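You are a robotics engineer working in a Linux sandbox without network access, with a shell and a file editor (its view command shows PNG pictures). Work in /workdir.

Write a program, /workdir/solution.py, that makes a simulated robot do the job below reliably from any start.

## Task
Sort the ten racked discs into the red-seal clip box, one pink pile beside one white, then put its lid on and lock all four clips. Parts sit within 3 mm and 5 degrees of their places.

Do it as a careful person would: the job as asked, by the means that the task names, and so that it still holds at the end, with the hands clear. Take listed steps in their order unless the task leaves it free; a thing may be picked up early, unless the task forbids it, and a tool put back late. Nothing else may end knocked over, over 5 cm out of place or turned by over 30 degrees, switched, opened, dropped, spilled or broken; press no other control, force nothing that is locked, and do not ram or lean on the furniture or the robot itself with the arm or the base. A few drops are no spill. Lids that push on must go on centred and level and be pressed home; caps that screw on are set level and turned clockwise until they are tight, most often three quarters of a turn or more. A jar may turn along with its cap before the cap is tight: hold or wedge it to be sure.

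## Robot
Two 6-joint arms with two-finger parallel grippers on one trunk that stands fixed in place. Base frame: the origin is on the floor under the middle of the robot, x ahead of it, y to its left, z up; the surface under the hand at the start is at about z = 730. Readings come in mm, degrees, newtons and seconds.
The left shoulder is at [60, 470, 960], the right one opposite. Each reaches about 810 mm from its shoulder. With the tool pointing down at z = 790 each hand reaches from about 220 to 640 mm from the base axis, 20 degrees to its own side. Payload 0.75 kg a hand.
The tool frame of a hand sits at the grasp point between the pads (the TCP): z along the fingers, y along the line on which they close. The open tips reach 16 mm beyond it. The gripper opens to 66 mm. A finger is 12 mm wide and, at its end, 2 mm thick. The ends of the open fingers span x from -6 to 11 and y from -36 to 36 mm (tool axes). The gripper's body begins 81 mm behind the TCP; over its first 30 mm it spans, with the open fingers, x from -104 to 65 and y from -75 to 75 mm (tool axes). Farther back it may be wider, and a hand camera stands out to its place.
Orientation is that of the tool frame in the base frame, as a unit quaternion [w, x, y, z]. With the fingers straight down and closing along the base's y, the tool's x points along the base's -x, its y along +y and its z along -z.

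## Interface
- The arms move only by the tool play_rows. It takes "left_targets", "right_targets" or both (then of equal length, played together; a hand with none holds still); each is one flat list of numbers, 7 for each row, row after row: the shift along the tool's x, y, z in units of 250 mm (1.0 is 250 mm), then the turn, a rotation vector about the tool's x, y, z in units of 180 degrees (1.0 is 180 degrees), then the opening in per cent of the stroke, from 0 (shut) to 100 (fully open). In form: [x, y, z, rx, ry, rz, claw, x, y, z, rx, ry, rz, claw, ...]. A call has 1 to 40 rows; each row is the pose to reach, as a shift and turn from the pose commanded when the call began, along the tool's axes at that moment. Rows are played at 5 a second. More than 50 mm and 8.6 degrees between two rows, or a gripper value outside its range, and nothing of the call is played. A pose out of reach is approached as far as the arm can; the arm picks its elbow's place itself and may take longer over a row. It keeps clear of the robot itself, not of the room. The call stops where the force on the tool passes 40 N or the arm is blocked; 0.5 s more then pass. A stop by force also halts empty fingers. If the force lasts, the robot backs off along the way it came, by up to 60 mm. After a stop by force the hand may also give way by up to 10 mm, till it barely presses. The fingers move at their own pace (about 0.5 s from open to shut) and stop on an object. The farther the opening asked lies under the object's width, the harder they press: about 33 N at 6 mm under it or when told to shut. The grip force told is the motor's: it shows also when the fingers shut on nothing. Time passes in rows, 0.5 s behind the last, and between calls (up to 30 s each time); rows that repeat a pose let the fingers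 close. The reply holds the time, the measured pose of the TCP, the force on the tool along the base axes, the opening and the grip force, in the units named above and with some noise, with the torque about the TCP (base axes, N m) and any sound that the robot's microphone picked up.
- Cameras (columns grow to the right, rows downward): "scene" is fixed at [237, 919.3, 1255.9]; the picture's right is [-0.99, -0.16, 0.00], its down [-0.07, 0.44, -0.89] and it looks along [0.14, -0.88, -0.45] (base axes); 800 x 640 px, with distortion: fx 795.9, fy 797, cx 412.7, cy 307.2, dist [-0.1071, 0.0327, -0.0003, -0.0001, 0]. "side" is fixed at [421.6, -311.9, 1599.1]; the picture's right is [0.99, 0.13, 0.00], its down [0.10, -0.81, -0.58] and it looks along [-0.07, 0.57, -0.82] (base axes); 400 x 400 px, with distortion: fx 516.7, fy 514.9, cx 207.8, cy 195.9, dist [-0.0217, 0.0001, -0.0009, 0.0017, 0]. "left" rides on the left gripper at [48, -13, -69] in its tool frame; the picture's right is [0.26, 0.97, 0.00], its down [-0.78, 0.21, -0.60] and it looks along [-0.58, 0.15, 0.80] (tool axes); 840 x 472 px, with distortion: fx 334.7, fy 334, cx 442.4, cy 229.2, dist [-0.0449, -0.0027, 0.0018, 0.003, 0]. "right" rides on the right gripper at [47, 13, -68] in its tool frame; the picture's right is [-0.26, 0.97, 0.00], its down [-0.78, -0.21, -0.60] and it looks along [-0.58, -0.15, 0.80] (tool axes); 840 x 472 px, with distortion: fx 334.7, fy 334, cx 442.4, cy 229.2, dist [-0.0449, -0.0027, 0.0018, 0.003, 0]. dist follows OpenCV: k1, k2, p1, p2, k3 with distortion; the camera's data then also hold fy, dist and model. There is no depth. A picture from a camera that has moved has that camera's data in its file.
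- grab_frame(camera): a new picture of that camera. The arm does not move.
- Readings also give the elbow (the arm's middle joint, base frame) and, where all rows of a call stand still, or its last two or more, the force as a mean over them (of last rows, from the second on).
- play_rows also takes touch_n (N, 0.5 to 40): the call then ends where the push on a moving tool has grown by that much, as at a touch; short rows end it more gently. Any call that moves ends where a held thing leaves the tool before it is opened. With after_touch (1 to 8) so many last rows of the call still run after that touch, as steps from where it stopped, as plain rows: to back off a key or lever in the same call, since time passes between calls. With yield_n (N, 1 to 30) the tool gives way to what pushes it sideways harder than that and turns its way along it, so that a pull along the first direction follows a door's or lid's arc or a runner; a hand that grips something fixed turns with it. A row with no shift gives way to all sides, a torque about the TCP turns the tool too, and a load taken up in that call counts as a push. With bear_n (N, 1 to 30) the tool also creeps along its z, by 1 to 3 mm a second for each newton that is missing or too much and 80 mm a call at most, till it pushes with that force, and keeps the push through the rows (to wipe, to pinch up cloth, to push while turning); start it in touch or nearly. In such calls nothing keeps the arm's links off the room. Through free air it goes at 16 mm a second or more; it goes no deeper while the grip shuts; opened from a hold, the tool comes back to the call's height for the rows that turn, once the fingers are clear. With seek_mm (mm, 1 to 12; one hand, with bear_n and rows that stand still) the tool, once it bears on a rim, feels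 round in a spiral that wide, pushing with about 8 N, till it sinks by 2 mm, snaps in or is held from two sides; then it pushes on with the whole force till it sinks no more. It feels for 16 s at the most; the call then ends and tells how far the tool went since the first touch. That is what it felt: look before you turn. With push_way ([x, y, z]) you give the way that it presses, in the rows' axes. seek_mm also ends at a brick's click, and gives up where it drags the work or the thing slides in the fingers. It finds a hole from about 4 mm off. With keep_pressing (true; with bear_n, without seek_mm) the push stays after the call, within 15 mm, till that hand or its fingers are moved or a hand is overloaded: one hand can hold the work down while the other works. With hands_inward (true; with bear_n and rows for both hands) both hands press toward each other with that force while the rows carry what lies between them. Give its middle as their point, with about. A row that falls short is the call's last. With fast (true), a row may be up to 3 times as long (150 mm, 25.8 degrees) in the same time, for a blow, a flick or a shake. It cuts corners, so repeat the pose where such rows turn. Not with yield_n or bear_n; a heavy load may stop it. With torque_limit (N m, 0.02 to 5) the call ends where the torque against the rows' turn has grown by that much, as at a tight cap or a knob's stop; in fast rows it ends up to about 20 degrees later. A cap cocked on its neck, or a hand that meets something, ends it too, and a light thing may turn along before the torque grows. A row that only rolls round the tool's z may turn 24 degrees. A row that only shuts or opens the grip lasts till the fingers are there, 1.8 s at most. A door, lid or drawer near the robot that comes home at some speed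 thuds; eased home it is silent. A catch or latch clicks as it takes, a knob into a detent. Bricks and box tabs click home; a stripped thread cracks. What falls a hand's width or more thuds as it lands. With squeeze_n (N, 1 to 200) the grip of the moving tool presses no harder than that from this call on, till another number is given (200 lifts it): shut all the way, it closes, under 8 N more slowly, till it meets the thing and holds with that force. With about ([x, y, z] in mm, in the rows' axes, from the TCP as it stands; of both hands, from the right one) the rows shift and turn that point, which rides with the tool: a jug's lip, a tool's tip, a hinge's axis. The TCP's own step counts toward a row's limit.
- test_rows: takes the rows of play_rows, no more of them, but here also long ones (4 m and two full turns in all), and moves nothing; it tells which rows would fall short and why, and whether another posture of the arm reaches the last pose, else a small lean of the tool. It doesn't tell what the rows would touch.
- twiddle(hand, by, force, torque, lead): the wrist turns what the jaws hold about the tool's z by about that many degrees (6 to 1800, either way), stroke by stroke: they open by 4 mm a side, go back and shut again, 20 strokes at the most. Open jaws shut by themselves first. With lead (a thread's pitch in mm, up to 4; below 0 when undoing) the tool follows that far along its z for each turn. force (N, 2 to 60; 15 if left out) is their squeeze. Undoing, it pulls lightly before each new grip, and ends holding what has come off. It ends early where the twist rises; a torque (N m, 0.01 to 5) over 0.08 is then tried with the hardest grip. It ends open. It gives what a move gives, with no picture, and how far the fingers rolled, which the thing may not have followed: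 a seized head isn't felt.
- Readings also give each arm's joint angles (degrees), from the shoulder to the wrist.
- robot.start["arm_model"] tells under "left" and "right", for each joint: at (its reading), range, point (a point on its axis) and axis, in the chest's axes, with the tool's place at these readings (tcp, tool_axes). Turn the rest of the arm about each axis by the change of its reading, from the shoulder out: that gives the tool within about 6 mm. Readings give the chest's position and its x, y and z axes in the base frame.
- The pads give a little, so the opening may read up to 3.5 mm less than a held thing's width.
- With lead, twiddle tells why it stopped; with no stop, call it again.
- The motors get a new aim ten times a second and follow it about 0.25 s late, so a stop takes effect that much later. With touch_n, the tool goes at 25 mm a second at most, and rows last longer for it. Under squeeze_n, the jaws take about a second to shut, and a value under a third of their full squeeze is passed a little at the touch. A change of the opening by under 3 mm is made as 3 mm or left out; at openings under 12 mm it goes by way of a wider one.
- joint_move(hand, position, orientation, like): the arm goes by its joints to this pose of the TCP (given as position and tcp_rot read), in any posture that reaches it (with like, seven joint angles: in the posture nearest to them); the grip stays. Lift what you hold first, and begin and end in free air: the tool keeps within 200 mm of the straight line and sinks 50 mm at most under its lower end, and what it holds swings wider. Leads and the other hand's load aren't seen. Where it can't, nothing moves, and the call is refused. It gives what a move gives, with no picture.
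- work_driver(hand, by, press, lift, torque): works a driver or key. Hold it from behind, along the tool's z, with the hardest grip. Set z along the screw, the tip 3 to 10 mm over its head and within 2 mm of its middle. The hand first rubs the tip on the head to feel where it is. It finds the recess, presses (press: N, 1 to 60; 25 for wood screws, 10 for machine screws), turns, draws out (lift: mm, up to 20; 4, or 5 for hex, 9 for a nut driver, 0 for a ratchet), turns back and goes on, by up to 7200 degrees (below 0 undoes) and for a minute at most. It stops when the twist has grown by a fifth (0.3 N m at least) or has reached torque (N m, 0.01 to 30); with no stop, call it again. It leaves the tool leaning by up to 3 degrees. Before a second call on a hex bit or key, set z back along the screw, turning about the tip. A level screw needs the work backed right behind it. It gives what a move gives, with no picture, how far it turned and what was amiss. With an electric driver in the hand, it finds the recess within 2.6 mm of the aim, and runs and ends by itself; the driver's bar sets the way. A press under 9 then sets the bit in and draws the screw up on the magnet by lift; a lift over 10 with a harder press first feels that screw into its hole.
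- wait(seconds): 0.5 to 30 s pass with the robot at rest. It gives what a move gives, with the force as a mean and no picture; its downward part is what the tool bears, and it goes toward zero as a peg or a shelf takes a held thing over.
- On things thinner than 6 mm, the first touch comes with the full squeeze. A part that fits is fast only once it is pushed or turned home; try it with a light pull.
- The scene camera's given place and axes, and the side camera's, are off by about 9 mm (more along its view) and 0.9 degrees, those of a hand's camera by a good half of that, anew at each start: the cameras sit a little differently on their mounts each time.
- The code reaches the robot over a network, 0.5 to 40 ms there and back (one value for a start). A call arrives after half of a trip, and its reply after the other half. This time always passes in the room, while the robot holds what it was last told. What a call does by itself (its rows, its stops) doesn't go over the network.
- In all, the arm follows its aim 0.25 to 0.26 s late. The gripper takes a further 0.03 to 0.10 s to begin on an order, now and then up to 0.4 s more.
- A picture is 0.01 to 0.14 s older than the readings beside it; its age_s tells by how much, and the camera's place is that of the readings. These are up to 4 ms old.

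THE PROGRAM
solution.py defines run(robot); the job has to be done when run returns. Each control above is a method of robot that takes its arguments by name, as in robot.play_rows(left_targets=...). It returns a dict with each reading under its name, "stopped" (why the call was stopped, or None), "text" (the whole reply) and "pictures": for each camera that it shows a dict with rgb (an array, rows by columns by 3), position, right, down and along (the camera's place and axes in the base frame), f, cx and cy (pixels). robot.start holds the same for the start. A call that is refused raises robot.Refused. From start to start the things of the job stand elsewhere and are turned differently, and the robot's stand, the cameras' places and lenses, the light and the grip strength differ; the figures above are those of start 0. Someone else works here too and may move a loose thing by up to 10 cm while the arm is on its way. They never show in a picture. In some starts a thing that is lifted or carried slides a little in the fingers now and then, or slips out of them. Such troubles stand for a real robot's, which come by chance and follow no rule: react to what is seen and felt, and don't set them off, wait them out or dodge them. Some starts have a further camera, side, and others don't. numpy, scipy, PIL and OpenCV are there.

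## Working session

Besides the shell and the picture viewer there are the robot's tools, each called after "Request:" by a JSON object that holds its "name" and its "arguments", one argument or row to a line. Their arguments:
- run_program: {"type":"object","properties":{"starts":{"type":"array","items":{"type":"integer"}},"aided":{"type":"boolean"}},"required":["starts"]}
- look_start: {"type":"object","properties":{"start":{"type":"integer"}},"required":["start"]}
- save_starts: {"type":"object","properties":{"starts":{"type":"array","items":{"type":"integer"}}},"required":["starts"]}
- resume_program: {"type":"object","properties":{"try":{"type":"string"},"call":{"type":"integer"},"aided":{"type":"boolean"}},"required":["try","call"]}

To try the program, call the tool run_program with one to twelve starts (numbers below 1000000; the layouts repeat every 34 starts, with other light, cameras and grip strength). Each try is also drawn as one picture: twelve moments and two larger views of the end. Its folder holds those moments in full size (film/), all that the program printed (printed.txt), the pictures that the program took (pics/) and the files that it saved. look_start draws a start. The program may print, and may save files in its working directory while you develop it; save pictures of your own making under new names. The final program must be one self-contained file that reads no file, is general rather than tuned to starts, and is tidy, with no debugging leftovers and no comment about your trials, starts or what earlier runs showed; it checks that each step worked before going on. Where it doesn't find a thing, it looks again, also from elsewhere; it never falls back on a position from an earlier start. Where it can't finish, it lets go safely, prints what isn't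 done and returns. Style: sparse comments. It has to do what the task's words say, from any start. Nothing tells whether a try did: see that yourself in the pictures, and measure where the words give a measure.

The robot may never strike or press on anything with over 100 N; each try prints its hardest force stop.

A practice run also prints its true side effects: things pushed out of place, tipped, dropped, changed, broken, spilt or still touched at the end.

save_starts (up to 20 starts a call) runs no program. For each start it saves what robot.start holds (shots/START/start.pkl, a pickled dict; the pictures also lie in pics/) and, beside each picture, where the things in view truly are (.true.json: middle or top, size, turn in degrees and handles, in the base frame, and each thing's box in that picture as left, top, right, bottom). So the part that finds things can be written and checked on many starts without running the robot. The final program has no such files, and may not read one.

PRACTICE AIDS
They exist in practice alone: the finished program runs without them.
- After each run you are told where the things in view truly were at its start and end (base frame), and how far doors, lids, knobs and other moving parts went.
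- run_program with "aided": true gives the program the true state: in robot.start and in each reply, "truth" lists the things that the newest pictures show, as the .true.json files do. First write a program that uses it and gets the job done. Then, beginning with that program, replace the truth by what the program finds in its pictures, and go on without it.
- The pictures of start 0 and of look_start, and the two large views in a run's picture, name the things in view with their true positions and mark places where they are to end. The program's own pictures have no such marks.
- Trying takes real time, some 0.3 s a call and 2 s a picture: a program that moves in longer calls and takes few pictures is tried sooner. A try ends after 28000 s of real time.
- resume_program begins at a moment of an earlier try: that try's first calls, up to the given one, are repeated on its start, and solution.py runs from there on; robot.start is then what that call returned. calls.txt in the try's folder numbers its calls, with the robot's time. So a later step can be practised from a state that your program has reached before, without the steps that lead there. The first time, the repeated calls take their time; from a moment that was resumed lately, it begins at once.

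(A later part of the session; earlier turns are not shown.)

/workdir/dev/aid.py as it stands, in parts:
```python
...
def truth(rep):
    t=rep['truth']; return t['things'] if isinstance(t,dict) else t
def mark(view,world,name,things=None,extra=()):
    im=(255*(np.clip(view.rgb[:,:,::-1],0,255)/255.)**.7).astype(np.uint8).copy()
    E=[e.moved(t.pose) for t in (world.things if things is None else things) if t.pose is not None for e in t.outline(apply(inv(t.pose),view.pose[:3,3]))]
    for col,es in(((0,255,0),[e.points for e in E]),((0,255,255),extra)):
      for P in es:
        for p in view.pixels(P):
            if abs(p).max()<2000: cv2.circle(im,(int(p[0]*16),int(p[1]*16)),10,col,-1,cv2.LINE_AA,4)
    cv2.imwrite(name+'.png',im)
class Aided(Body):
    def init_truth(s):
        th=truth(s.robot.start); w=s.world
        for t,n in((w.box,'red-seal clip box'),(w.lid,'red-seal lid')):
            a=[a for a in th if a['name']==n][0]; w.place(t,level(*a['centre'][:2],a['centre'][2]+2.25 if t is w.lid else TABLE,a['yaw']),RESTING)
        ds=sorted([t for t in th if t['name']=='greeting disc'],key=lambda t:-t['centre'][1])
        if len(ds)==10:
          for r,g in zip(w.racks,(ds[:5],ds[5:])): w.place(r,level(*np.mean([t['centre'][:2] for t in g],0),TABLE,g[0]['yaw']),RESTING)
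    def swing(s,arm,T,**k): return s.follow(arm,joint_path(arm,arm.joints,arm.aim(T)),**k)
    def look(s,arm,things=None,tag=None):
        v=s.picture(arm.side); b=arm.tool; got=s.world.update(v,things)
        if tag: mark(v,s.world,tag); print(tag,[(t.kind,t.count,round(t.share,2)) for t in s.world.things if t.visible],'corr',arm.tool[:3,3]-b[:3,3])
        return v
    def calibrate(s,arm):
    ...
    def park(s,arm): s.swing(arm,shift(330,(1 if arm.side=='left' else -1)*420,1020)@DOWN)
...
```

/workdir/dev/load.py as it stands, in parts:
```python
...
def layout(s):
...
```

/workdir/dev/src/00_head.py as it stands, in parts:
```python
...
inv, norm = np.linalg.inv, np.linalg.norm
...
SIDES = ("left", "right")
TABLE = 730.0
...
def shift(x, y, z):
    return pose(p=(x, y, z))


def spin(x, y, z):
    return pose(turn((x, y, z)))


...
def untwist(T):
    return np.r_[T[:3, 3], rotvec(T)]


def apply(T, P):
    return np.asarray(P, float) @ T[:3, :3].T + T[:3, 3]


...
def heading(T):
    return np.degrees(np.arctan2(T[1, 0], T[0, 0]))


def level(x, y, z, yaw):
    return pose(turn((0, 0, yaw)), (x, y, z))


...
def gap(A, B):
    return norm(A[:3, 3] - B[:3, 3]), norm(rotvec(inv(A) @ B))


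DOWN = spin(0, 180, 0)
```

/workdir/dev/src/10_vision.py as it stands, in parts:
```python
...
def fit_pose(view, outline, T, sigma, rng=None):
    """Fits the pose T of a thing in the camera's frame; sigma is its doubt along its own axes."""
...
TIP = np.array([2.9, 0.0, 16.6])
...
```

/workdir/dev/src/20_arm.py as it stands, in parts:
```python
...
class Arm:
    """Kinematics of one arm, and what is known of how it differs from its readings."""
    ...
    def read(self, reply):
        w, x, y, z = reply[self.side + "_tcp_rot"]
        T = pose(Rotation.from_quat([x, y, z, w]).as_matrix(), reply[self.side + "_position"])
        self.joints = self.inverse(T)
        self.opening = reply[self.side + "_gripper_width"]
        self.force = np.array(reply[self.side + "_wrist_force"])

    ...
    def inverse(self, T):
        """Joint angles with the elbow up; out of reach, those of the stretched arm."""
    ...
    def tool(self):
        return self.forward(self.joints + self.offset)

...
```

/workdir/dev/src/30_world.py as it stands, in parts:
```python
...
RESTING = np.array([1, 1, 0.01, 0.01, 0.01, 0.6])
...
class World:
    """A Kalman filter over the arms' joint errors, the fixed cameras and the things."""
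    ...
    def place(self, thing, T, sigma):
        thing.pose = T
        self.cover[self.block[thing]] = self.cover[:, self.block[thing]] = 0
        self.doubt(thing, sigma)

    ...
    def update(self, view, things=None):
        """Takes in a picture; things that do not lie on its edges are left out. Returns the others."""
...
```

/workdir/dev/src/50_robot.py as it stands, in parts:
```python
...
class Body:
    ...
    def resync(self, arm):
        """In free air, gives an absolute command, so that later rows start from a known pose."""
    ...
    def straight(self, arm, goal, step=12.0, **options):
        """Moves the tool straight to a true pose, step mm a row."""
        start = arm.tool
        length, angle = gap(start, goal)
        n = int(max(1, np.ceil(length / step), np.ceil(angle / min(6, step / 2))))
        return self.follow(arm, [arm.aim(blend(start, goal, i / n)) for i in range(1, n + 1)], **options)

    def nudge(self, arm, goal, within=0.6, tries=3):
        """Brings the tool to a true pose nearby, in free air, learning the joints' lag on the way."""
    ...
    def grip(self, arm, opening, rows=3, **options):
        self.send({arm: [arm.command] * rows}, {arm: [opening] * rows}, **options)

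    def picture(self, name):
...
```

```bash
cd /workdir; cat dev/aid.py dev/e3.py dev/mk.sh dev/load.py dev/tile.py dev/t_search.py; cat shots/0/pics/*scene*.true.json | head -c 5000
```

```text
import pickle,time
np.set_printoptions(precision=1,suppress=True,linewidth=170)
def truth(rep):
    t=rep['truth']; return t['things'] if isinstance(t,dict) else t
def mark(view,world,name,things=None,extra=()):
    im=(255*(np.clip(view.rgb[:,:,::-1],0,255)/255.)**.7).astype(np.uint8).copy()
    E=[e.moved(t.pose) for t in (world.things if things is None else things) if t.pose is not None for e in t.outline(apply(inv(t.pose),view.pose[:3,3]))]
    for col,es in(((0,255,0),[e.points for e in E]),((0,255,255),extra)):
      for P in es:
        for p in view.pixels(P):
            if abs(p).max()<2000: cv2.circle(im,(int(p[0]*16),int(p[1]*16)),10,col,-1,cv2.LINE_AA,4)
    cv2.imwrite(name+'.png',im)
class Aided(Body):
    def init_truth(s):
        th=truth(s.robot.start); w=s.world
        for t,n in((w.box,'red-seal clip box'),(w.lid,'red-seal lid')):
            a=[a for a in th if a['name']==n][0]; w.place(t,level(*a['centre'][:2],a['centre'][2]+2.25 if t is w.lid else TABLE,a['yaw']),RESTING)
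        ds=sorted([t for t in th if t['name']=='greeting disc'],key=lambda t:-t['centre'][1])
        if len(ds)==10:
          for r,g in zip(w.racks,(ds[:5],ds[5:])): w.place(r,level(*np.mean([t['centre'][:2] for t in g],0),TABLE,g[0]['yaw']),RESTING)
    def swing(s,arm,T,**k): return s.follow(arm,joint_path(arm,arm.joints,arm.aim(T)),**k)
    def look(s,arm,things=None,tag=None):
        v=s.picture(arm.side); b=arm.tool; got=s.world.update(v,things)
        if tag: mark(v,s.world,tag); print(tag,[(t.kind,t.count,round(t.share,2)) for t in s.world.things if t.visible],'corr',arm.tool[:3,3]-b[:3,3])
        return v
    def calibrate(s,arm):
        sg=1 if arm.side=='left' else -1
        s.resync(arm); s.swing(arm,shift(380,sg*300,1050)@DOWN@spin(0,-35,0))
        shots=[]
        for op in(22,44,66):
            s.grip(arm,op,4); shots.append((View(arm.side,s.robot.grab_frame(camera=arm.side)['pictures'][arm.side]),arm.opening))
        arm.mount,sh=fit_mount(shots,arm.given_mount); print('mount',untwist(inv(arm.given_mount)@arm.mount),sh)
        b=s.world.box.pose[:3,3]
        for k,(yaw,tilt,back) in enumerate(((0,15,0),(-60*sg,0,60),(50*sg,15,60))):
            R=spin(0,0,yaw)@DOWN@spin(0,tilt,0); a=unit((arm.shoulder-b)*(1,1,0)); R=pose(turn(20*np.cross(Z,a)))@R
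            T=pose(R[:3,:3],b+a*80+(20,0,210)); s.swing(arm,T,rest=2); s.look(arm,None,f'cal{arm.side}{k}')
        print(arm.error)
    def park(s,arm): s.swing(arm,shift(330,(1 if arm.side=='left' else -1)*420,1020)@DOWN)
def okq(arm,T):
    q=arm.inverse(T); return (q>JOINT_LOW).all() and (q<JOINT_HIGH).all()
def grip_pose(D,depth,flip,phi=0): return D@spin(0,0,180*flip)@spin(0,phi,0)@shift(0,0,DISC_R-depth)@DOWN@shift(*-TIP)
def run(robot):
    b=Aided(robot); b.init_truth(); w=b.world; arm=b.arms['left']
    b.resync(b.arms['right']); b.park(b.arms['right']); b.calibrate(arm)
    rack=w.racks[0]; depth=11
    for n,(slot,end,theta,az,op) in enumerate(((0,1,40,0,12),(1,1,25,0,12),(2,-1,30,0,12),(3,-1,20,0,30),(4,1,50,0,30))):
        D=rack.pose@slot_pose(slot)
        flip=min((0,1),key=lambda f:abs(arm.inverse(grip_pose(D,depth,f))[5]))
        G=grip_pose(D,depth,flip); b.straight(arm,shift(0,0,max(0,900-arm.tool[2,3]))@arm.tool,30)
        b.swing(arm,shift(0,0,70)@G,opening=26,rest=2); b.look(arm,None,f'd{n}a')
        for k,up in enumerate((25,0)):
            G=grip_pose(D if k else rack.pose@slot_pose(slot),depth,flip); b.straight(arm,shift(0,0,up)@G,8); b.nudge(arm,shift(0,0,up)@G)
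            v=b.look(arm,None,f'd{n}b{k}')
            T,sh,cnt,sd=fit_pose(v,lambda e:racked_disc_outline(e,slot,rack.slots),inv(v.pose)@rack.pose@slot_pose(slot),(2,1.5,.5,2,.01,1),w.rng)
            D=v.pose@T; print('  disc',untwist(inv(rack.pose@slot_pose(slot))@D),sh,cnt,sd,'tool err',untwist(inv(shift(0,0,up)@grip_pose(D,depth,flip))@arm.tool))
        b.nudge(arm,grip_pose(D,depth,flip),0.8)
        b.grip(arm,0,4); print('  grip',arm.opening,b.reply['left_grasp_force'])
        b.straight(arm,shift(0,0,30)@arm.tool,6); b.straight(arm,shift(0,0,60)@arm.tool,20,rest=2); rack.slots.remove(slot)
        H=shift(*TIP+(0,0,DISC_R-depth))
        B=w.box.pose; s=np.sign(B[:3,0]@(B[:3,3]-arm.shoulder))
        def goal(up):
            B=w.box.pose@spin(0,0,0 if s>0 else 180)
            F=B@shift(end*37,0,BOX_FLOOR+4+up)@spin(0,0,az+90)@shift(0,-DISC_R,0)@spin(-theta,0,0)@shift(0,0,DISC_R)
            return min((F@spin(0,0,180*f)@DOWN@inv(H) for f in(0,1)),key=lambda T:abs(arm.inverse(T)[5]))
        b.swing(arm,goal(95),rest=2)
        for k,up in enumerate((30,0)):
            b.straight(arm,goal(up),12); b.nudge(arm,goal(up)); v=b.look(arm)
            T,sh,cnt,sd=fit_pose(v,disc_outline,inv(arm.mount)@H,(3,.7,3,3,.01,2),w.rng); H=arm.mount@T
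            mark(v,w,f'd{n}c{k}',extra=[apply(arm.tool@H,disc_outline(inv(T)[:3,3])[0].points)])
            print('  held',untwist(H),sh,cnt,sd,'box',w.box.count,w.box.share,'err',untwist(inv(goal(up))@arm.tool))
        b.nudge(arm,goal(0)); print('  final err',untwist(inv(goal(0))@arm.tool))
        r=robot.grab_frame(camera='scene'); near=lambda r:[(np.round(apply(inv(w.box.pose@spin(0,0,0 if s>0 else 180)),t['centre']),1),t['tilt']) for t in truth(r) if t['name']=='greeting disc' and norm(np.subtract(t['centre'],w.box.pose[:3,3]))<90]
        print('  before',near(r))
        b.grip(arm,op,2); b.straight(arm,arm.tool@shift(0,0,-25),12); b.straight(arm,shift(0,0,70)@arm.tool,25,opening=40,rest=2)
        print('  after',near(robot.grab_frame(camera='scene'))); b.look(arm,None,f'd{n}e')
#!/bin/bash
cd /workdir; cat dev/src/*.py dev/aid.py dev/$1.py > solution.py
import glob,pickle,json,time,sys
for _f in sorted(glob.glob('/workdir/dev/src/*.py')): exec(compile(open(_f).read(),_f,'exec'))
np.set_printoptions(precision=2,suppress=True,linewidth=170)
def start(s): return pickle.load(open(f'/workdir/shots/{s}/start.pkl','rb'))
def layout(s):
    th={}
    for f in glob.glob(f'/workdir/shots/{s%34}/pics/*.true.json'):
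        for t in json.load(open(f))['things']: th[(t['name'],tuple(t['centre']))]=t
    th=list(th.values()); o={}
    for k,n,z in(('box','red-seal clip box',TABLE),('lid','red-seal lid',TABLE+LID_ON_BLOCK)):
        t=[t for t in th if t['name']==n][0]; o[k]=level(*t['centre'][:2],z,t['yaw'])
    ds=[t for t in th if t['name']=='greeting disc']; ds.sort(key=lambda t:-t['centre'][1])
    o['racks']=[level(*np.mean([t['centre'][:2] for t in g],0),TABLE,g[0]['yaw']) for g in(ds[:5],ds[5:])]
    return o
def perr(T,U): return np.r_[T[:2,3]-U[:2,3],(heading(T)-heading(U)+90)%180-90]
import sys,cv2,numpy as np
# tile.py scale ncols gamma files...
sc=float(sys.argv[1]); nc=int(sys.argv[2]); g=float(sys.argv[3]); ims=[]
for f in sys.argv[4:]:
    crop=None
    if '@' in f: f,c=f.split('@'); crop=[int(x) for x in c.split(',')]
    im=cv2.imread(f)
    if crop: im=im[crop[1]:crop[3],crop[0]:crop[2]]
    im=(255*(im/255.)**g).astype(np.uint8)
    im=cv2.resize(im,None,fx=sc,fy=sc,interpolation=cv2.INTER_AREA if sc<1 else cv2.INTER_CUBIC)
    cv2.putText(im,f.split('/')[-1][:-4],(5,15),0,0.5,(0,255,255),1); ims.append(im)
H=max(i.shape[0] for i in ims); W=max(i.shape[1] for i in ims)
ims=[cv2.copyMakeBorder(i,0,H-i.shape[0],0,W-i.shape[1],0) for i in ims]
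while len(ims)%nc: ims.append(ims[0]*0)
cv2.imwrite('/workdir/dev/m.png',np.vstack([np.hstack(ims[i:i+nc]) for i in range(0,len(ims),nc)]))
exec(open('/workdir/dev/load.py').read())
for s in range(int(sys.argv[1]),int(sys.argv[2])):
    st=start(s); L=layout(s); arms={h:Arm(h,st) for h in SIDES}; w=World(arms); out=[]
    t0=time.time()
    for cam in('scene','side'):
        v=View(cam,st['pictures'][cam]); w.predict(v); out.append('|')
        for th,Ts in((w.racks[0],L['racks']),(w.box,[L['box']]),(w.lid,[L['lid']])):
            f=w.search(v,th); ok=lambda c,T:norm(perr(c[2],T)[:2])<45 and abs(perr(c[2],T)[2])<5
            for T in Ts:
                g=[c for c in f if ok(c,T)]; out.append(f'{g[0][0]:3d}/{g[0][1]:.2f}' if g else '  ----  ')
            b=[c for c in f if not any(ok(c,T) for T in Ts)]
            out.append(f'({b[0][0]:3d}/{b[0][1]:.2f})' if b else '(        )')
    print(f'{s:2d}',*out,round(time.time()-t0,1))
{"time_s": 0.0, "things": [{"name": "red-seal clip box", "centre": [394.0, 158.0, 760.0], "size": [159.0, 104.0, 60.0], "yaw": -133.0, "tilt": 0, "foot_top_z": [730.0, 790.0], "box": [310, 341, 470, 461]}, {"name": "greeting disc", "centre": [428.0, 398.0, 775.0], "size": [70.0, 70.0, 1.0], "yaw": -115.0, "tilt": 90, "foot_top_z": [735.0, 814.0], "box": [269, 491, 324, 565]}, {"name": "greeting disc", "centre": [461.0, 383.0, 775.0], "size": [70.0, 70.0, 1.0], "yaw": -115.0, "tilt": 90, "foot_top_z": [735.0, 814.0], "box": [238, 476, 295, 548]}, {"name": "greeting disc", "centre": [494.0, 368.0, 775.0], "size": [70.0, 70.0, 1.0], "yaw": -115.0, "tilt": 90, "foot_top_z": [735.0, 814.0], "box": [210, 462, 267, 532]}, {"name": "greeting disc", "centre": [526.0, 353.0, 775.0], "size": [70.0, 70.0, 1.0], "yaw": -115.0, "tilt": 90, "foot_top_z": [735.0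, 814.0], "box": [183, 448, 240, 516]}, {"name": "greeting disc", "centre": [559.0, 338.0, 775.0], "size": [70.0, 70.0, 1.0], "yaw": -115.0, "tilt": 90, "foot_top_z": [735.0, 814.0], "box": [158, 435, 215, 502]}, {"name": "greeting disc", "centre": [327.0, -4.0, 775.0], "size": [70.0, 70.0, 1.0], "yaw": -90.0, "tilt": 90, "foot_top_z": [735.0, 814.0], "box": [462, 301, 470, 352]}, {"name": "greeting disc", "centre": [363.0, -4.0, 775.0], "size": [70.0, 70.0, 1.0], "yaw": -90.0, "tilt": 90, "foot_top_z": [735.0, 814.0], "box": [434, 299, 443, 349]}, {"name": "greeting disc", "centre": [399.0, -4.0, 775.0], "size": [70.0, 70.0, 1.0], "yaw": -90.0, "tilt": 90, "foot_top_z": [735.0, 814.0], "box": [406, 297, 417, 347]}, {"name": "greeting disc", "centre": [435.0, -5.0, 775.0], "size": [70.0, 70.0, 1.0], "yaw": -90.0, "tilt": 90, "foot_top_z": [735.0, 814.0], "box": [379, 295, 391, 345]}, {"name": "greeting disc", "centre": [471.0, -5.0, 775.0], "size": [70.0, 70.0, 1.0], "yaw": -90.0, "tilt": 90, "foot_top_z": [735.0, 814.0], "box": [351, 293, 365, 342]}, {"name": "red-seal lid", "centre": [564.0, 180.0, 776.0], "size": [165.0, 110.0, 10.0], "yaw": -96.0, "tilt": 0, "foot_top_z": [771.0, 781.0], "box": [165, 342, 310, 435]}, {"name": "disc rack", "centre": [399.0, -4.0, 744.0], "size": [82.0, 180.0, 28.0], "yaw": -90.0, "tilt": 0, "foot_top_z": [730.0, 758.0], "box": [337, 317, 483, 375]}, {"name": "disc rack", "centre": [494.0, 368.0, 744.0], "size": [82.0, 180.0, 28.0], "yaw": -115.0, "tilt": 0, "foot_top_z": [730.0, 758.0], "box": [145, 489, 345, 603]}, {"name": "red lid one-dot clip", "centre": [554.0, 88.0, 780.0], "handles": [[553.0, 80.0, 780.0]], "moves": "turns", "axis": [0.99, -0.11, 0.0], "pivot": [555.0, 98.0, 779.0], "now": 0.0, "shut_open": [90.0, 0.0], "box":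 [252, 338, 296, 351]}, {"name": "red lid four-dot clip", "centre": [500.0, 187.0, 780.0], "handles": [[492.0, 188.0, 780.0]], "moves": "turns", "axis": [-0.11, -0.99, 0.0], "pivot": [510.0, 186.0, 779.0], "now": 0.0, "shut_open": [90.0, 0.0], "box": [264, 365, 311, 415]}]}
```

View /workdir/start0/pics/000_scene.png

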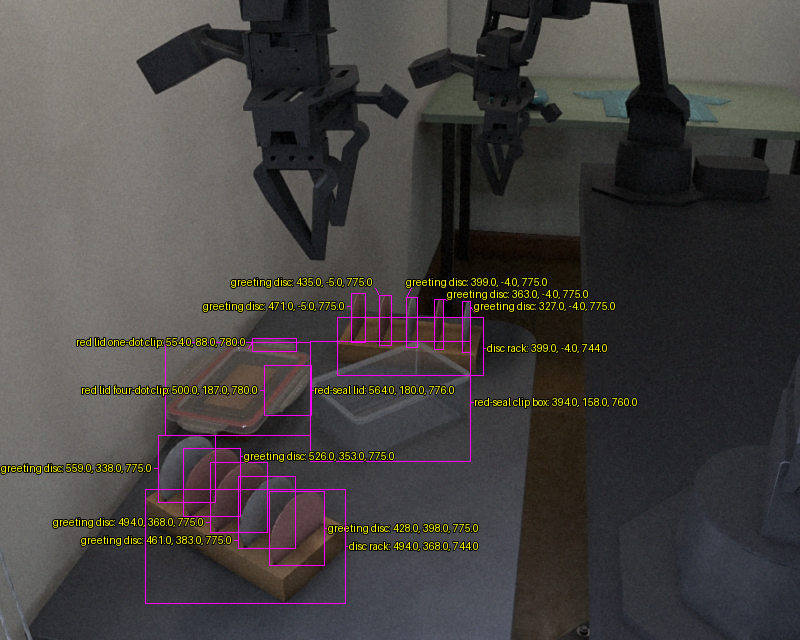

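```bash
cd /workdir; ls runs/006_start9 runs/006_start9/pics | head -80; ls runs/005_start9 | head -40; ls pics; python3 -c "
exec(open('dev/load.py').read())
for s in range(34):
    L=layout(s); print(s,*[f'{n}:({T[0,3]:.0f},{T[1,3]:.0f},{heading(T):.0f})' for n,T in (('box',L['box']),('lid',L['lid']),('rl',L['racks'][0]),('rr',L['racks'][1]))])
"
```

```text
runs/006_start9:
calleft0.png
calleft1.png
calleft2.png
calls.txt
d0a.png
d0b0.png
d0b1.png
d0c0.png
d0c1.png
d0e.png
d1a.png
d1b0.png
d1b1.png
d1c0.png
d1c1.png
d1e.png
d2a.png
d2b0.png
d2b1.png
d2c0.png
d2c1.png
d2e.png
d3a.png
d3b0.png
d3b1.png
d3c0.png
d3c1.png
d3e.png
d4a.png
d4b0.png
d4b1.png
d4c0.png
d4c1.png
d4e.png
film
film.png
pics
printed.txt
solution.py

runs/006_start9/pics:
000_left.json
000_left.png
000_right.json
000_right.png
000_scene.json
000_scene.png
000_side.json
000_side.png
007_left.json
007_left.png
009_left.json
009_left.png
011_left.json
011_left.png
014_left.json
014_left.png
016_left.json
016_left.png
019_left.json
019_left.png
023_left.json
023_left.png
029_left.json
029_left.png
033_left.json
033_left.png
045_left.json
045_left.png
051_left.json
051_left.png
055_scene.json
055_scene.png
059_scene.json
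059_scene.png
060_left.json
060_left.png
063_left.json
063_left.png
calls.txt
film
film.png
log.pkl
pics
printed.txt
solution.py
0 box:(394,158,-133) lid:(564,180,-96) rl:(494,368,-115) rr:(399,-4,-90)
1 box:(351,53,103) lid:(547,43,-75) rl:(450,263,-88) rr:(421,-166,-82)
2 box:(442,104,-79) lid:(577,119,-79) rl:(484,301,-72) rr:(516,-109,-124)
3 box:(419,99,113) lid:(598,167,-83) rl:(457,354,-95) rr:(429,-80,-83)
4 box:(344,28,-156) lid:(511,55,-73) rl:(401,296,-86) rr:(309,-123,-99)
5 box:(328,109,-126) lid:(499,141,-84) rl:(310,328,-83) rr:(339,-55,-82)
6 box:(309,195,151) lid:(473,120,-98) rl:(437,351,-83) rr:(354,-77,-112)
7 box:(284,128,-117) lid:(457,100,-82) rl:(310,333,-107) rr:(400,-119,-83)
8 box:(321,18,-43) lid:(507,30,-94) rl:(312,199,-80) rr:(369,-168,-113)
9 box:(338,102,-42) lid:(493,10,-111) rl:(406,325,-67) rr:(299,-106,-99)
10 box:(360,212,177) lid:(555,190,-76) rl:(396,375,-78) rr:(415,-75,-87)
11 box:(365,33,25) lid:(542,19,-93) rl:(359,276,-111) rr:(506,-156,-88)
12 box:(377,76,5) lid:(562,95,-76) rl:(393,286,-103) rr:(392,-76,-90)
13 box:(307,188,33) lid:(476,109,-93) rl:(344,343,-85) rr:(391,-55,-92)
14 box:(324,28,53) lid:(514,71,-91) rl:(413,268,-118) rr:(325,-138,-97)
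15 box:(336,266,180) lid:(512,190,-94) rl:(308,395,-97) rr:(403,-5,-91)
16 box:(327,-34,20) lid:(511,-45,-103) rl:(316,195,-95) rr:(396,-229,-87)
17 box:(358,193,-84) lid:(493,197,-84) rl:(335,371,-75) rr:(332,35,-98)
18 box:(400,172,60) lid:(585,112,-88) rl:(416,347,-94) rr:(436,-114,-116)
19 box:(318,47,-7) lid:(494,68,-85) rl:(295,237,-91) rr:(457,-184,-110)
20 box:(352,151,-81) lid:(487,164,-81) rl:(424,352,-95) rr:(368,-0,-90)
21 box:(311,50,148) lid:(489,40,-91) rl:(416,226,-111) rr:(404,-147,-64)
22 box:(318,154,-137) lid:(489,143,-104) rl:(322,365,-89) rr:(423,-33,-95)
23 box:(306,213,-107) lid:(481,185,-111) rl:(353,445,-99) rr:(376,-44,-84)
24 box:(298,47,-57) lid:(484,56,-93) rl:(413,256,-53) rr:(317,-142,-87)
25 box:(325,152,136) lid:(503,188,-91) rl:(361,374,-83) rr:(331,-21,-94)
26 box:(340,207,117) lid:(513,184,-108) rl:(330,400,-87) rr:(444,-48,-88)
27 box:(380,75,-81) lid:(573,60,-83) rl:(518,265,-94) rr:(468,-126,-102)
28 box:(362,-11,8) lid:(530,26,-91) rl:(454,213,-99) rr:(365,-171,-101)
29 box:(419,150,-92) lid:(585,96,-88) rl:(483,313,-97) rr:(491,-110,-120)
30 box:(386,133,-77) lid:(558,124,-106) rl:(405,304,-84) rr:(424,-83,-93)
31 box:(332,216,-113) lid:(505,188,-94) rl:(435,398,-70) rr:(345,-13,-59)
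32 box:(296,59,-103) lid:(450,84,-99) rl:(354,274,-58) rr:(332,-113,-92)
33 box:(346,82,121) lid:(496,118,-79) rl:(381,305,-120) rr:(323,-109,-74)
```

```bash
cd /workdir; ls runs/005_start9/pics | grep png | tr '\n' ' '; cat runs/005_start9/printed.txt | head -20; ls runs/004_start0/pics | grep png | tr '\n' ' '; python3 dev/tile.py 0.33 4 0.7 runs/005_start14/pics/*left.png; cat dev/e2.py
```

```text
000_left.png 000_right.png 000_scene.png 000_side.png 006_left.png 008_left.png 011_left.png 013_left.png 015_left.png 018_left.png 020_scene.png 022_scene.png 024_scene.png 026_scene.png 030_left.png 035_left.png 039_left.png 044_left.png 049_left.png 054_left.png 059_left.png 063_left.png 068_left.png 073_left.png 078_left.png 083_left.png 087_left.png 092_left.png 097_left.png 101_left.png 108_right.png 110_right.png 112_right.png 114_right.png 117_right.png 119_right.png 123_right.png 128_right.png 133_right.png 138_right.png 142_right.png 147_right.png 151_right.png 156_right.png 160_right.png 165_right.png 170_right.png 173_right.png 176_right.png 181_right.png 185_right.png 189_right.png 191_scene.png (array([ 2.3, -0.9, -4. ]), array([-0.1,  0.8, -0.1]))
(array([ 1.3,  1.4, -3.8]), array([-0.2,  0.6,  0. ]))
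000_left.png 000_right.png 000_scene.png 000_side.png 003_left.png 006_left.png 008_left.png 010_left.png 013_left.png 016_left.png 019_left.png 021_left.png 022_scene.png def run(robot):
    b=Bot(robot); rng=np.random.default_rng(1)
    th=robot.start['truth']
    th=th['things'] if isinstance(th,dict) else th
    box=np.array([t for t in th if 'clip box' in t['name']][0]['centre'])
    park={'left':tool([300,480,1050]),'right':tool([300,-400,1050])}
    for h in('left','right'): jmove(b,h,park[h]); print(b.err(h))
    for h in('left','right'):
        sg=1 if h=='left' else -1
        jgo(b,h,tool([400,sg*300,1100],0,-50))
        for op in(66,50,35,20,10,0):
            b.go(h,b.cmd[h],op,hold=4); b.snap(h,'finger')
        if h=='left':
            c=robot.start['pictures']['scene']['position']
            p=np.array([400,300,960]); az=np.degrees(np.arctan2(c[1]-p[1],c[0]-p[0])); el=np.degrees(np.arctan2(c[2]-p[2]-60,np.hypot(*(c[:2]-p[:2]))))
            for op in (0,66):
                for yw in(0,-90):
                    T=tool(p,az-90+yw); ax=rv([0,0,az])@[0,1,0]; T[:3,:3]=rv(-el*ax)@T[:3,:3]
                    if okq(h,T): jgo(b,h,T,op); b.snap('scene','hull')
        n=0
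        for it in range(3000):
            R=rv([0,0,rng.uniform(-180,180)]); a=rng.uniform(0,2*np.pi); R=rv(rng.uniform(0,45)*np.array([np.cos(a),np.sin(a),0]))@R@DOWN
            look=R@np.array([-0.3,0,0.95]); 
            if look[2]>-0.65: continue
            cam=box-look*rng.uniform(170,300); T=pose(R,cam-R@[48,0,-69])
            if T[2,3]<870 or T[0,3]>480 or not okq(h,T) or (T@[-130,0,-130,1])[0]>570 or (T@[-130,0,-130,1])[2]<880 or (T@[0,0,-200,1])[0]<250: continue
            U=b.cmd[h].copy(); U[2,3]=max(U[2,3],960)
            if okq(h,U): b.go(h,U)
            U=T.copy(); U[2,3]=max(U[2,3],960)
            if okq(h,U): jgo(b,h,U,66)
            jgo(b,h,T,66); b.snap(h,'view'); n+=1
            if n>=16: break
        U=b.cmd[h].copy(); U[2,3]=1000
        if okq(h,U): b.go(h,U)
        jgo(b,h,park[h])
    b.snap('scene','end'); b.save()
```

View /workdir/dev/m.png

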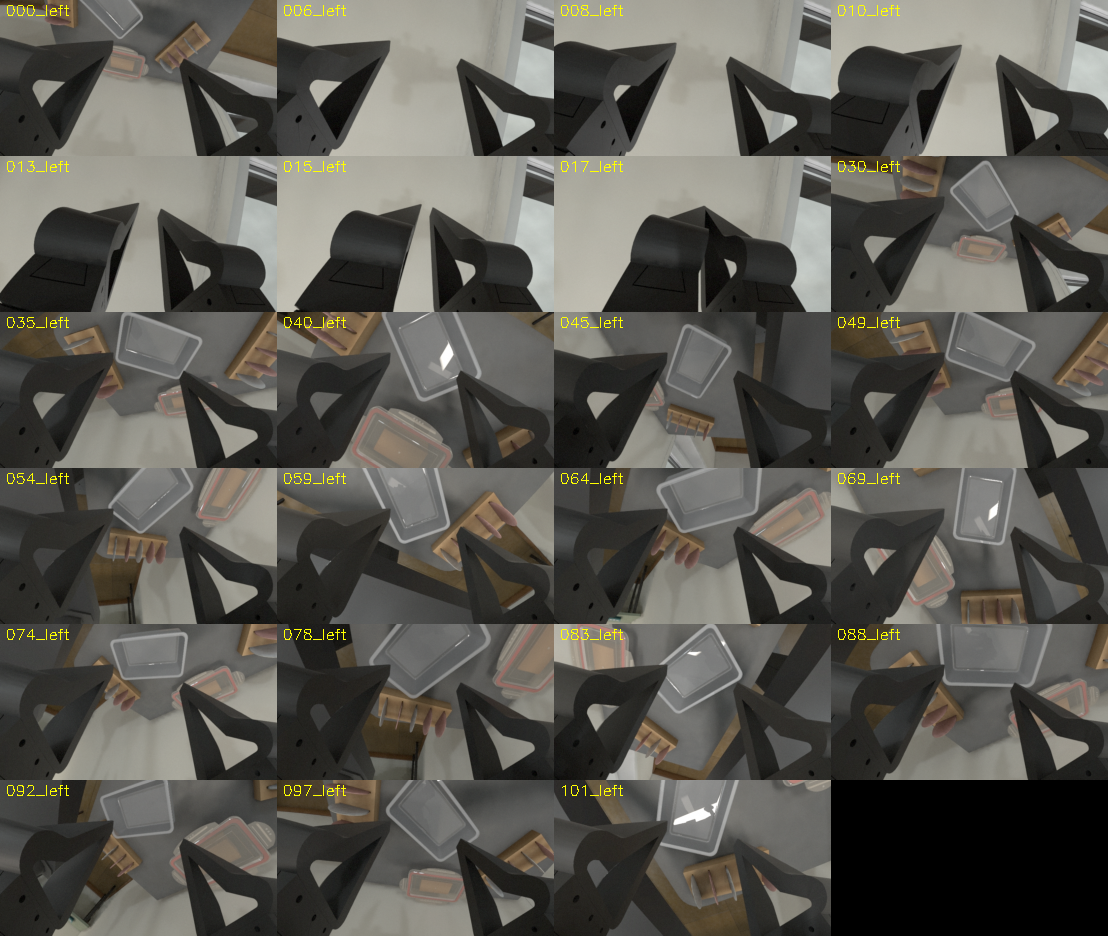

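```bash
cd /workdir; ls runs/003_start17 runs/003_start17/pics; python3 dev/tile.py 2.2 2 0.8 runs/005_start14/pics/040_left.png@200,270,540,472 runs/005_start14/pics/092_left.png@500,170,840,420
```

```text
runs/003_start17:
pics

runs/003_start17/pics:
000_left.json
000_left.png
000_right.json
000_right.png
000_scene.json
000_scene.png
000_side.json
000_side.png
```

View /workdir/dev/m.png

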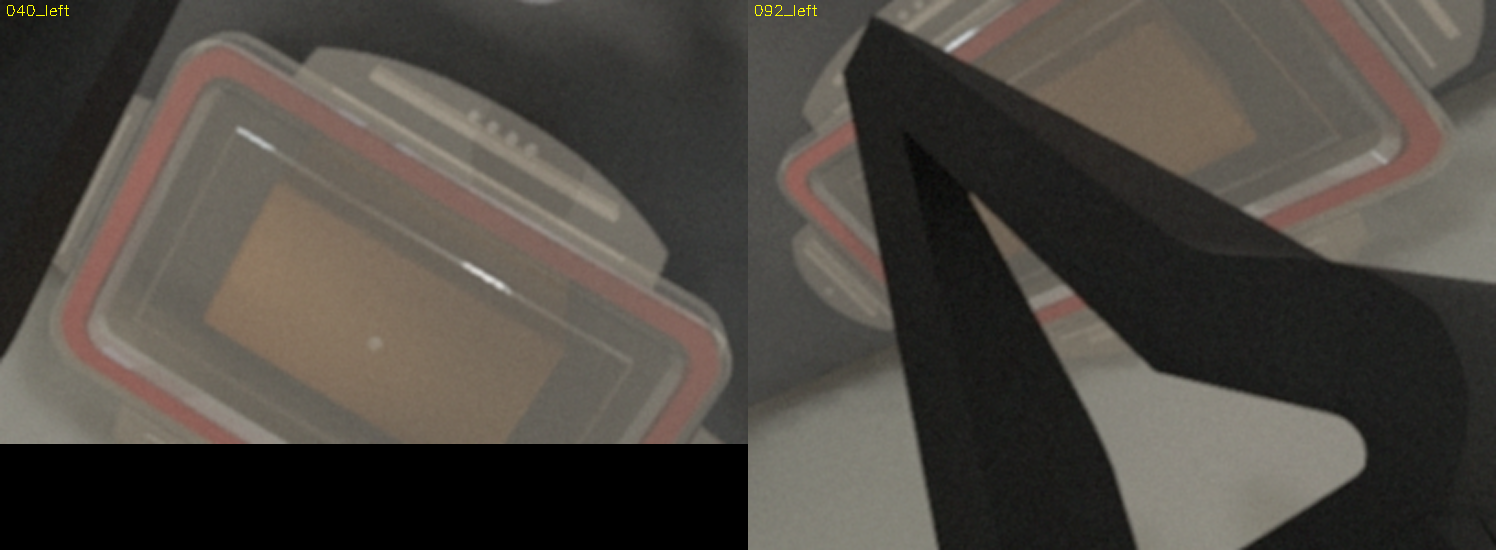

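```bash
cd /workdir; cat >> dev/aid.py <<'EOF'
def dump(b,name):
    r=b.robot; b.robot=None; rep=b.reply; b.reply=None
    import types
    def plain(o): return dict(o.__dict__)
    d=dict(arms={h:plain(a) for h,a in b.arms.items()},cover=b.world.cover,fixed=b.world.fixed,things=[plain(t) for t in b.world.things],extra=getattr(b,'extra',None))
    pickle.dump(d,open(name+'.pkl','wb')); b.robot=r; b.reply=rep; print('dump',name,'t',rep['time_s'])
def revive(robot,path):
    d=pickle.load(open(path,'rb')); b=Aided.__new__(Aided); b.robot=robot; b.reply=robot.start; b.arms={}
    for h in SIDES: a=Arm.__new__(Arm); a.__dict__.update(d['arms'][h]); b.arms[h]=a
    b.world=World(b.arms); b.world.cover=d['cover']; b.world.fixed=d['fixed']; b.extra=d['extra']
    for t,p in zip(b.world.things,d['things']): t.__dict__.update(p)
    return b
def tell(robot,cam='side',what=('lid','box')):
    r=robot.grab_frame(camera=cam)
    print('   T:',[(t['name'][-12:],t.get('centre'),t.get('yaw'),t.get('tilt')) if 'now' not in t else (t['name'][8:13],t['now']) for t in truth(r) if any(w in t['name'] for w in what)])
EOF
cat > dev/e4.py <<'EOF'
def run(robot):
    b=Aided(robot); b.init_truth(); w=b.world; arm=b.arms['left']
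    b.resync(b.arms['right']); b.park(b.arms['right']); b.calibrate(arm)
    def pinch(L,sx,sy,flip,z): return L@shift(57*sx,49.5*sy,z)@spin(0,0,180*flip)@DOWN@shift(*-TIP)
    L=w.lid.pose
    sx,sy=min(itertools.product((1,-1),(1,-1)),key=lambda s:norm(apply(L,(57*s[0],49*s[1],0))-arm.shoulder))
    flip=0 if sx<0 else 1
    flip=[f for f in(0,1) if (inv(pinch(L,sx,sy,f,0))@L)[0,3]<0][0]
    print(sx,sy,flip,arm.inverse(pinch(L,sx,sy,flip,0)))
    b.swing(arm,pinch(L,sx,sy,flip,90),opening=30,rest=2); b.look(arm,None,'l0')
    for z in(35,10):
        G=pinch(w.lid.pose,sx,sy,flip,z); b.straight(arm,G); b.nudge(arm,G); b.look(arm,None,f'l{z}')
    L=w.lid.pose; G=pinch(L,sx,sy,flip,-1.0); b.straight(arm,G,4); b.nudge(arm,G); print('err',untwist(inv(G)@arm.tool),arm.force)
    b.look(arm,None,'l2'); tell(robot)
    b.grip(arm,0,5); print('grip',arm.opening,b.reply['left_grasp_force']); tell(robot)
    H=inv(arm.tool)@L
    b.straight(arm,shift(0,0,20)@arm.tool,4); tell(robot); b.straight(arm,shift(0,0,30)@arm.tool,8,rest=3); print('grip',arm.opening); tell(robot)
    v=b.picture('left'); T,sh,cnt,sd=fit_pose(v,seal_outline,inv(arm.mount)@H,(3,3,3,6,6,4),w.rng); print('held',untwist(inv(H)@arm.mount@T),sh,cnt,sd)
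    H=arm.mount@T; w.lid.pose=arm.tool@H; mark(v,w,'h0'); b.extra=H; robot.grab_frame(camera='scene'); dump(b,'held')
EOF
dev/mk.sh e4
```

```text
(no output)
```

Request:
{"name": "run_program", "arguments": {
  "starts": [17],
  "aided": true
}}

```text
start 17: the program ran to its end; ended at 42 s after 37 calls; force stops 0; side effects: red box/cap is still touched; picture: runs/007_start17/film.png
truly, at the start (base frame, mm): red-seal clip box middle [358.0, 193.0, 760.0], turned -84.0 degrees; greeting disc middle [265.0, 352.0, 775.0], turned -75.0 degrees; greeting disc middle [300.0, 361.0, 775.0], turned -75.0 degrees; greeting disc middle [335.0, 371.0, 775.0], turned -75.0 degrees; greeting disc middle [370.0, 380.0, 775.0], turned -75.0 degrees; greeting disc middle [404.0, 389.0, 775.0], turned -75.0 degrees; greeting disc middle [261.0, 45.0, 775.0], turned -98.0 degrees; greeting disc middle [296.0, 40.0, 775.0], turned -98.0 degrees; greeting disc middle [332.0, 35.0, 775.0], turned -98.0 degrees; greeting disc middle [368.0, 30.0, 775.0], turned -98.0 degrees; greeting disc middle [403.0, 25.0, 775.0], turned -98.0 degrees; red-seal lid middle [493.0, 197.0, 776.0], turned -84.0 degrees; disc rack middle [332.0, 35.0, 744.0], turned -98.0 degrees; red lid four-dot clip middle [429.0, 191.0, 780.0], turned to 0.0 degrees (shut 90.0, open 0.0); red lid one-dot clip middle [503.0, 105.0, 780.0], turned to 0.0 degrees (shut 90.0, open 0.0); disc rack middle [335.0, 371.0, 744.0], turned -75.0 degrees
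truly, at the end (base frame, mm): red-seal clip box middle [304.0, 185.0, 760.0], turned -85.0 degrees; greeting disc middle [265.0, 352.0, 775.0], turned -75.0 degrees; greeting disc middle [300.0, 361.0, 775.0], turned -75.0 degrees; greeting disc middle [335.0, 371.0, 775.0], turned -75.0 degrees; greeting disc middle [370.0, 380.0, 775.0], turned -75.0 degrees; greeting disc middle [404.0, 389.0, 775.0], turned -75.0 degrees; greeting disc middle [261.0, 45.0, 775.0], turned -98.0 degrees; greeting disc middle [296.0, 40.0, 775.0], turned -98.0 degrees; greeting disc middle [332.0, 35.0, 775.0], turned -98.0 degrees; greeting disc middle [368.0, 30.0, 775.0], turned -98.0 degrees; greeting disc middle [403.0, 25.0, 775.0], turned -98.0 degrees; red-seal lid middle [494.0, 196.0, 825.0], turned -83.0 degrees; red lid four-dot clip middle [429.0, 187.0, 828.0], turned to -1.6 degrees (shut 90.0, open 0.0); red lid three-dot clip middle [482.0, 287.0, 829.0], turned to 0.0 degrees (shut 90.0, open 0.0); lid block middle [493.0, 197.0, 752.0], turned -84.0 degrees; red lid two-dot clip middle [558.0, 204.0, 828.0], turned to 0.0 degrees (shut 90.0, open 0.0)
truly, parts that move: red lid four-dot clip turns from 90 (shut) to 0 (open) degrees: 0 at the start, -1.6 to 0.1 on the way, -1.6 at the end; red lid one-dot clip turns from 90 (shut) to 0 (open) degrees: 0 at the start, 0 to 0 on the way, 0 at the end; red lid three-dot clip turns from 90 (shut) to 0 (open) degrees: 0 at the start, 0 to 0 on the way, 0 at the end; red lid two-dot clip turns from 90 (shut) to 0 (open) degrees: 0 at the start, 0 to 0 on the way, 0 at the end
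mount [ 2.7  2.7  2.9 -0.5  0.3 -0. ] 0.8861788617886179
calleft0 [('rack', 35, 0.69), ('rack', 11, 0.52), ('box', 98, 0.7), ('lid', 89, 0.61)] corr [-0.2  3.6 -2.2]
calleft1 [('rack', 23, 0.46), ('box', 72, 0.64), ('lid', 99, 0.7)] corr [ 0.6  0.3 -1.1]
calleft2 [('rack', 16, 0.59), ('rack', 4, 1.0), ('box', 98, 0.71), ('lid', 65, 0.62)] corr [ 0.2 -0.8  0.9]
[-0.1  0.4 -0.2  1.3  0.7 -3.7 -0.1  0.  -0.  -0.1 -0.1 -0. ]
-1 -1 0 [-30.7  42.7  86.6  -0.   50.7  53.4]
l0 [('rack', 6, 0.75), ('box', 18, 0.5), ('lid', 59, 0.48)] corr [0.5 0.  1.1]
l35 [('rack', 8, 0.73), ('box', 1, 0.04), ('lid', 51, 0.45)] corr [ 0.6 -0.3  0.4]
l10 [('rack', 9, 0.82), ('box', 0, 0.0), ('lid', 42, 0.38)] corr [ 0.4 -0.1  0.2]
err [-0.  -0.1 -0.5  0.2 -0.1 -0.1] [-7.7  5.2  2.3]
l2 [('rack', 5, 0.62), ('box', 1, 0.08), ('lid', 37, 0.34)] corr [ 0.3 -0.1  0.2]
   T: [('eal clip box', [304.0, 185.0, 760.0], -85.0, 0), ('red-seal lid', [494.0, 197.0, 776.0], -84.0, 0), ('four-', 0.1), ('three', 0.0), ('lid block', [493.0, 197.0, 752.0], -84.0, 0), ('two-d', 0.0)]
grip 10.5 33.0
   T: [('eal clip box', [304.0, 185.0, 760.0], -85.0, 0), ('red-seal lid', [494.0, 196.0, 776.0], -82.0, 0), ('four-', -1.6), ('three', 0.0), ('lid block', [493.0, 197.0, 752.0], -84.0, 0), ('two-d', 0.0)]
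   T: [('eal clip box', [304.0, 185.0, 760.0], -85.0, 0), ('red-seal lid', [494.0, 196.0, 795.0], -82.0, 0), ('four-', -1.6), ('three', 0.0), ('lid block', [493.0, 197.0, 752.0], -84.0, 0), ('two-d', 0.0)]
grip 10.5
   T: [('eal clip box', [304.0, 185.0, 760.0], -85.0, 0), ('red-seal lid', [494.0, 196.0, 825.0], -83.0, 1), ('four-', -1.6), ('three', 0.0), ('lid block', [493.0, 197.0, 752.0], -84.0, 0), ('two-d', 0.0)]
held [ 0.5  1.2  0.1  0.5 -0.7  1.4] 0.3838383838383838 38 [0.3 0.2 0.3 1.  0.5 0.3]
dump held t 42.3
```

```bash
cd /workdir; cd runs/007_start17; cat calls.txt | cut -c1-110 | head -40; cd ../..; python3 dev/tile.py 0.8 2 1 runs/007_start17/{calleft2,l0,l10,h0}.png
```

```text
1 0.8 s joint_move
2 4.5 s play_rows
3 5.2 s joint_move
4 7.2 s play_rows
5 8.7 s play_rows
6 8.7 s grab_frame
7 10.2 s play_rows
8 10.2 s grab_frame
9 11.8 s play_rows
10 11.8 s grab_frame
11 14.4 s play_rows
12 14.4 s grab_frame
13 17.8 s play_rows
14 17.8 s grab_frame
15 22.4 s play_rows
16 22.4 s grab_frame
17 27.6 s play_rows
18 27.6 s grab_frame
19 29.4 s play_rows
20 29.4 s grab_frame
21 30.9 s play_rows
22 32.0 s play_rows
23 32.0 s grab_frame
24 33.4 s play_rows
25 34.5 s play_rows
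26 35.6 s play_rows
27 36.8 s play_rows
28 36.8 s grab_frame
29 36.9 s grab_frame
30 38.6 s play_rows
31 38.6 s grab_frame
32 40.3 s play_rows
33 40.4 s grab_frame
34 42.3 s play_rows
35 42.3 s grab_frame
36 42.3 s grab_frame
37 42.4 s grab_frame
```

View /workdir/dev/m.png

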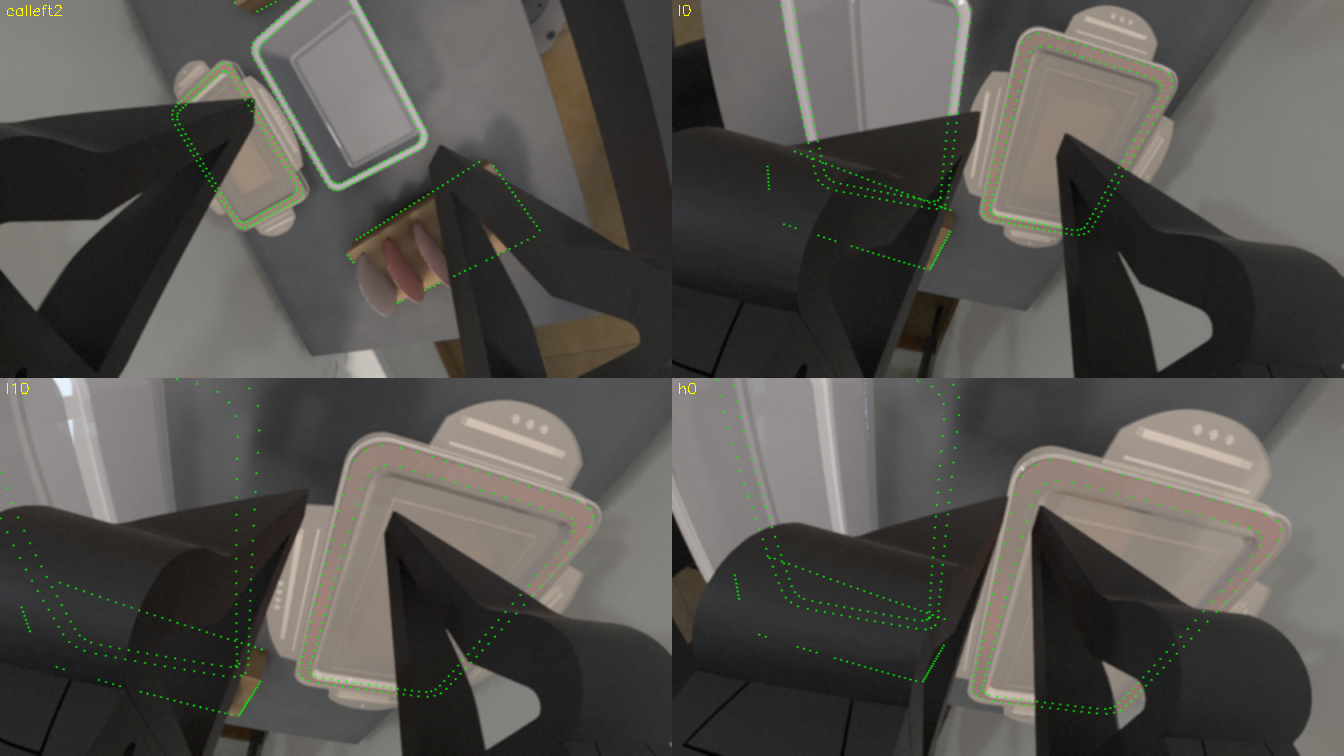

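```bash
cd /workdir; cat > dev/e5.py <<'EOF'
def run(robot):
    b=revive(robot,'/workdir/runs/007_start17/held.pkl'); w=b.world; arm=b.arms['left']; H=b.extra
    w.place(w.box,level(304,185,TABLE,-85),RESTING); w.lid.pose=None
    def goal(up):
        B=w.box.pose
        return min((B@spin(0,0,a)@shift(0,0,61+up)@inv(H) for a in(0,180)),key=lambda T:gap(T,arm.tool)[1])
    b.straight(arm,shift(0,0,30)@arm.tool)
    b.straight(arm,shift(60,0,0)@goal(60),25,rest=2); b.look(arm,None,'p0')
    for up in(40,15,7):
        b.straight(arm,goal(up)); b.nudge(arm,goal(up)); b.look(arm,None,f'p{up}'); tell(robot)
    b.nudge(arm,goal(7))
    for up in(4,2,0,-2,-4,-7):
        b.straight(arm,goal(up),2,rest=2); print(up,untwist(inv(goal(0))@arm.tool),arm.force,b.reply['text'][-100:] if 'sound' in b.reply['text'].lower() else ''); tell(robot)
    b.look(arm,None,'p_on')
    b.grip(arm,20,3); tell(robot); b.straight(arm,shift(0,0,40)@arm.tool,8,rest=2); tell(robot); b.look(arm,None,'p_off')
    print(b.reply['text']); robot.grab_frame(camera='scene'); dump(b,'on')
EOF
dev/mk.sh e5
```

```text
(no output)
```

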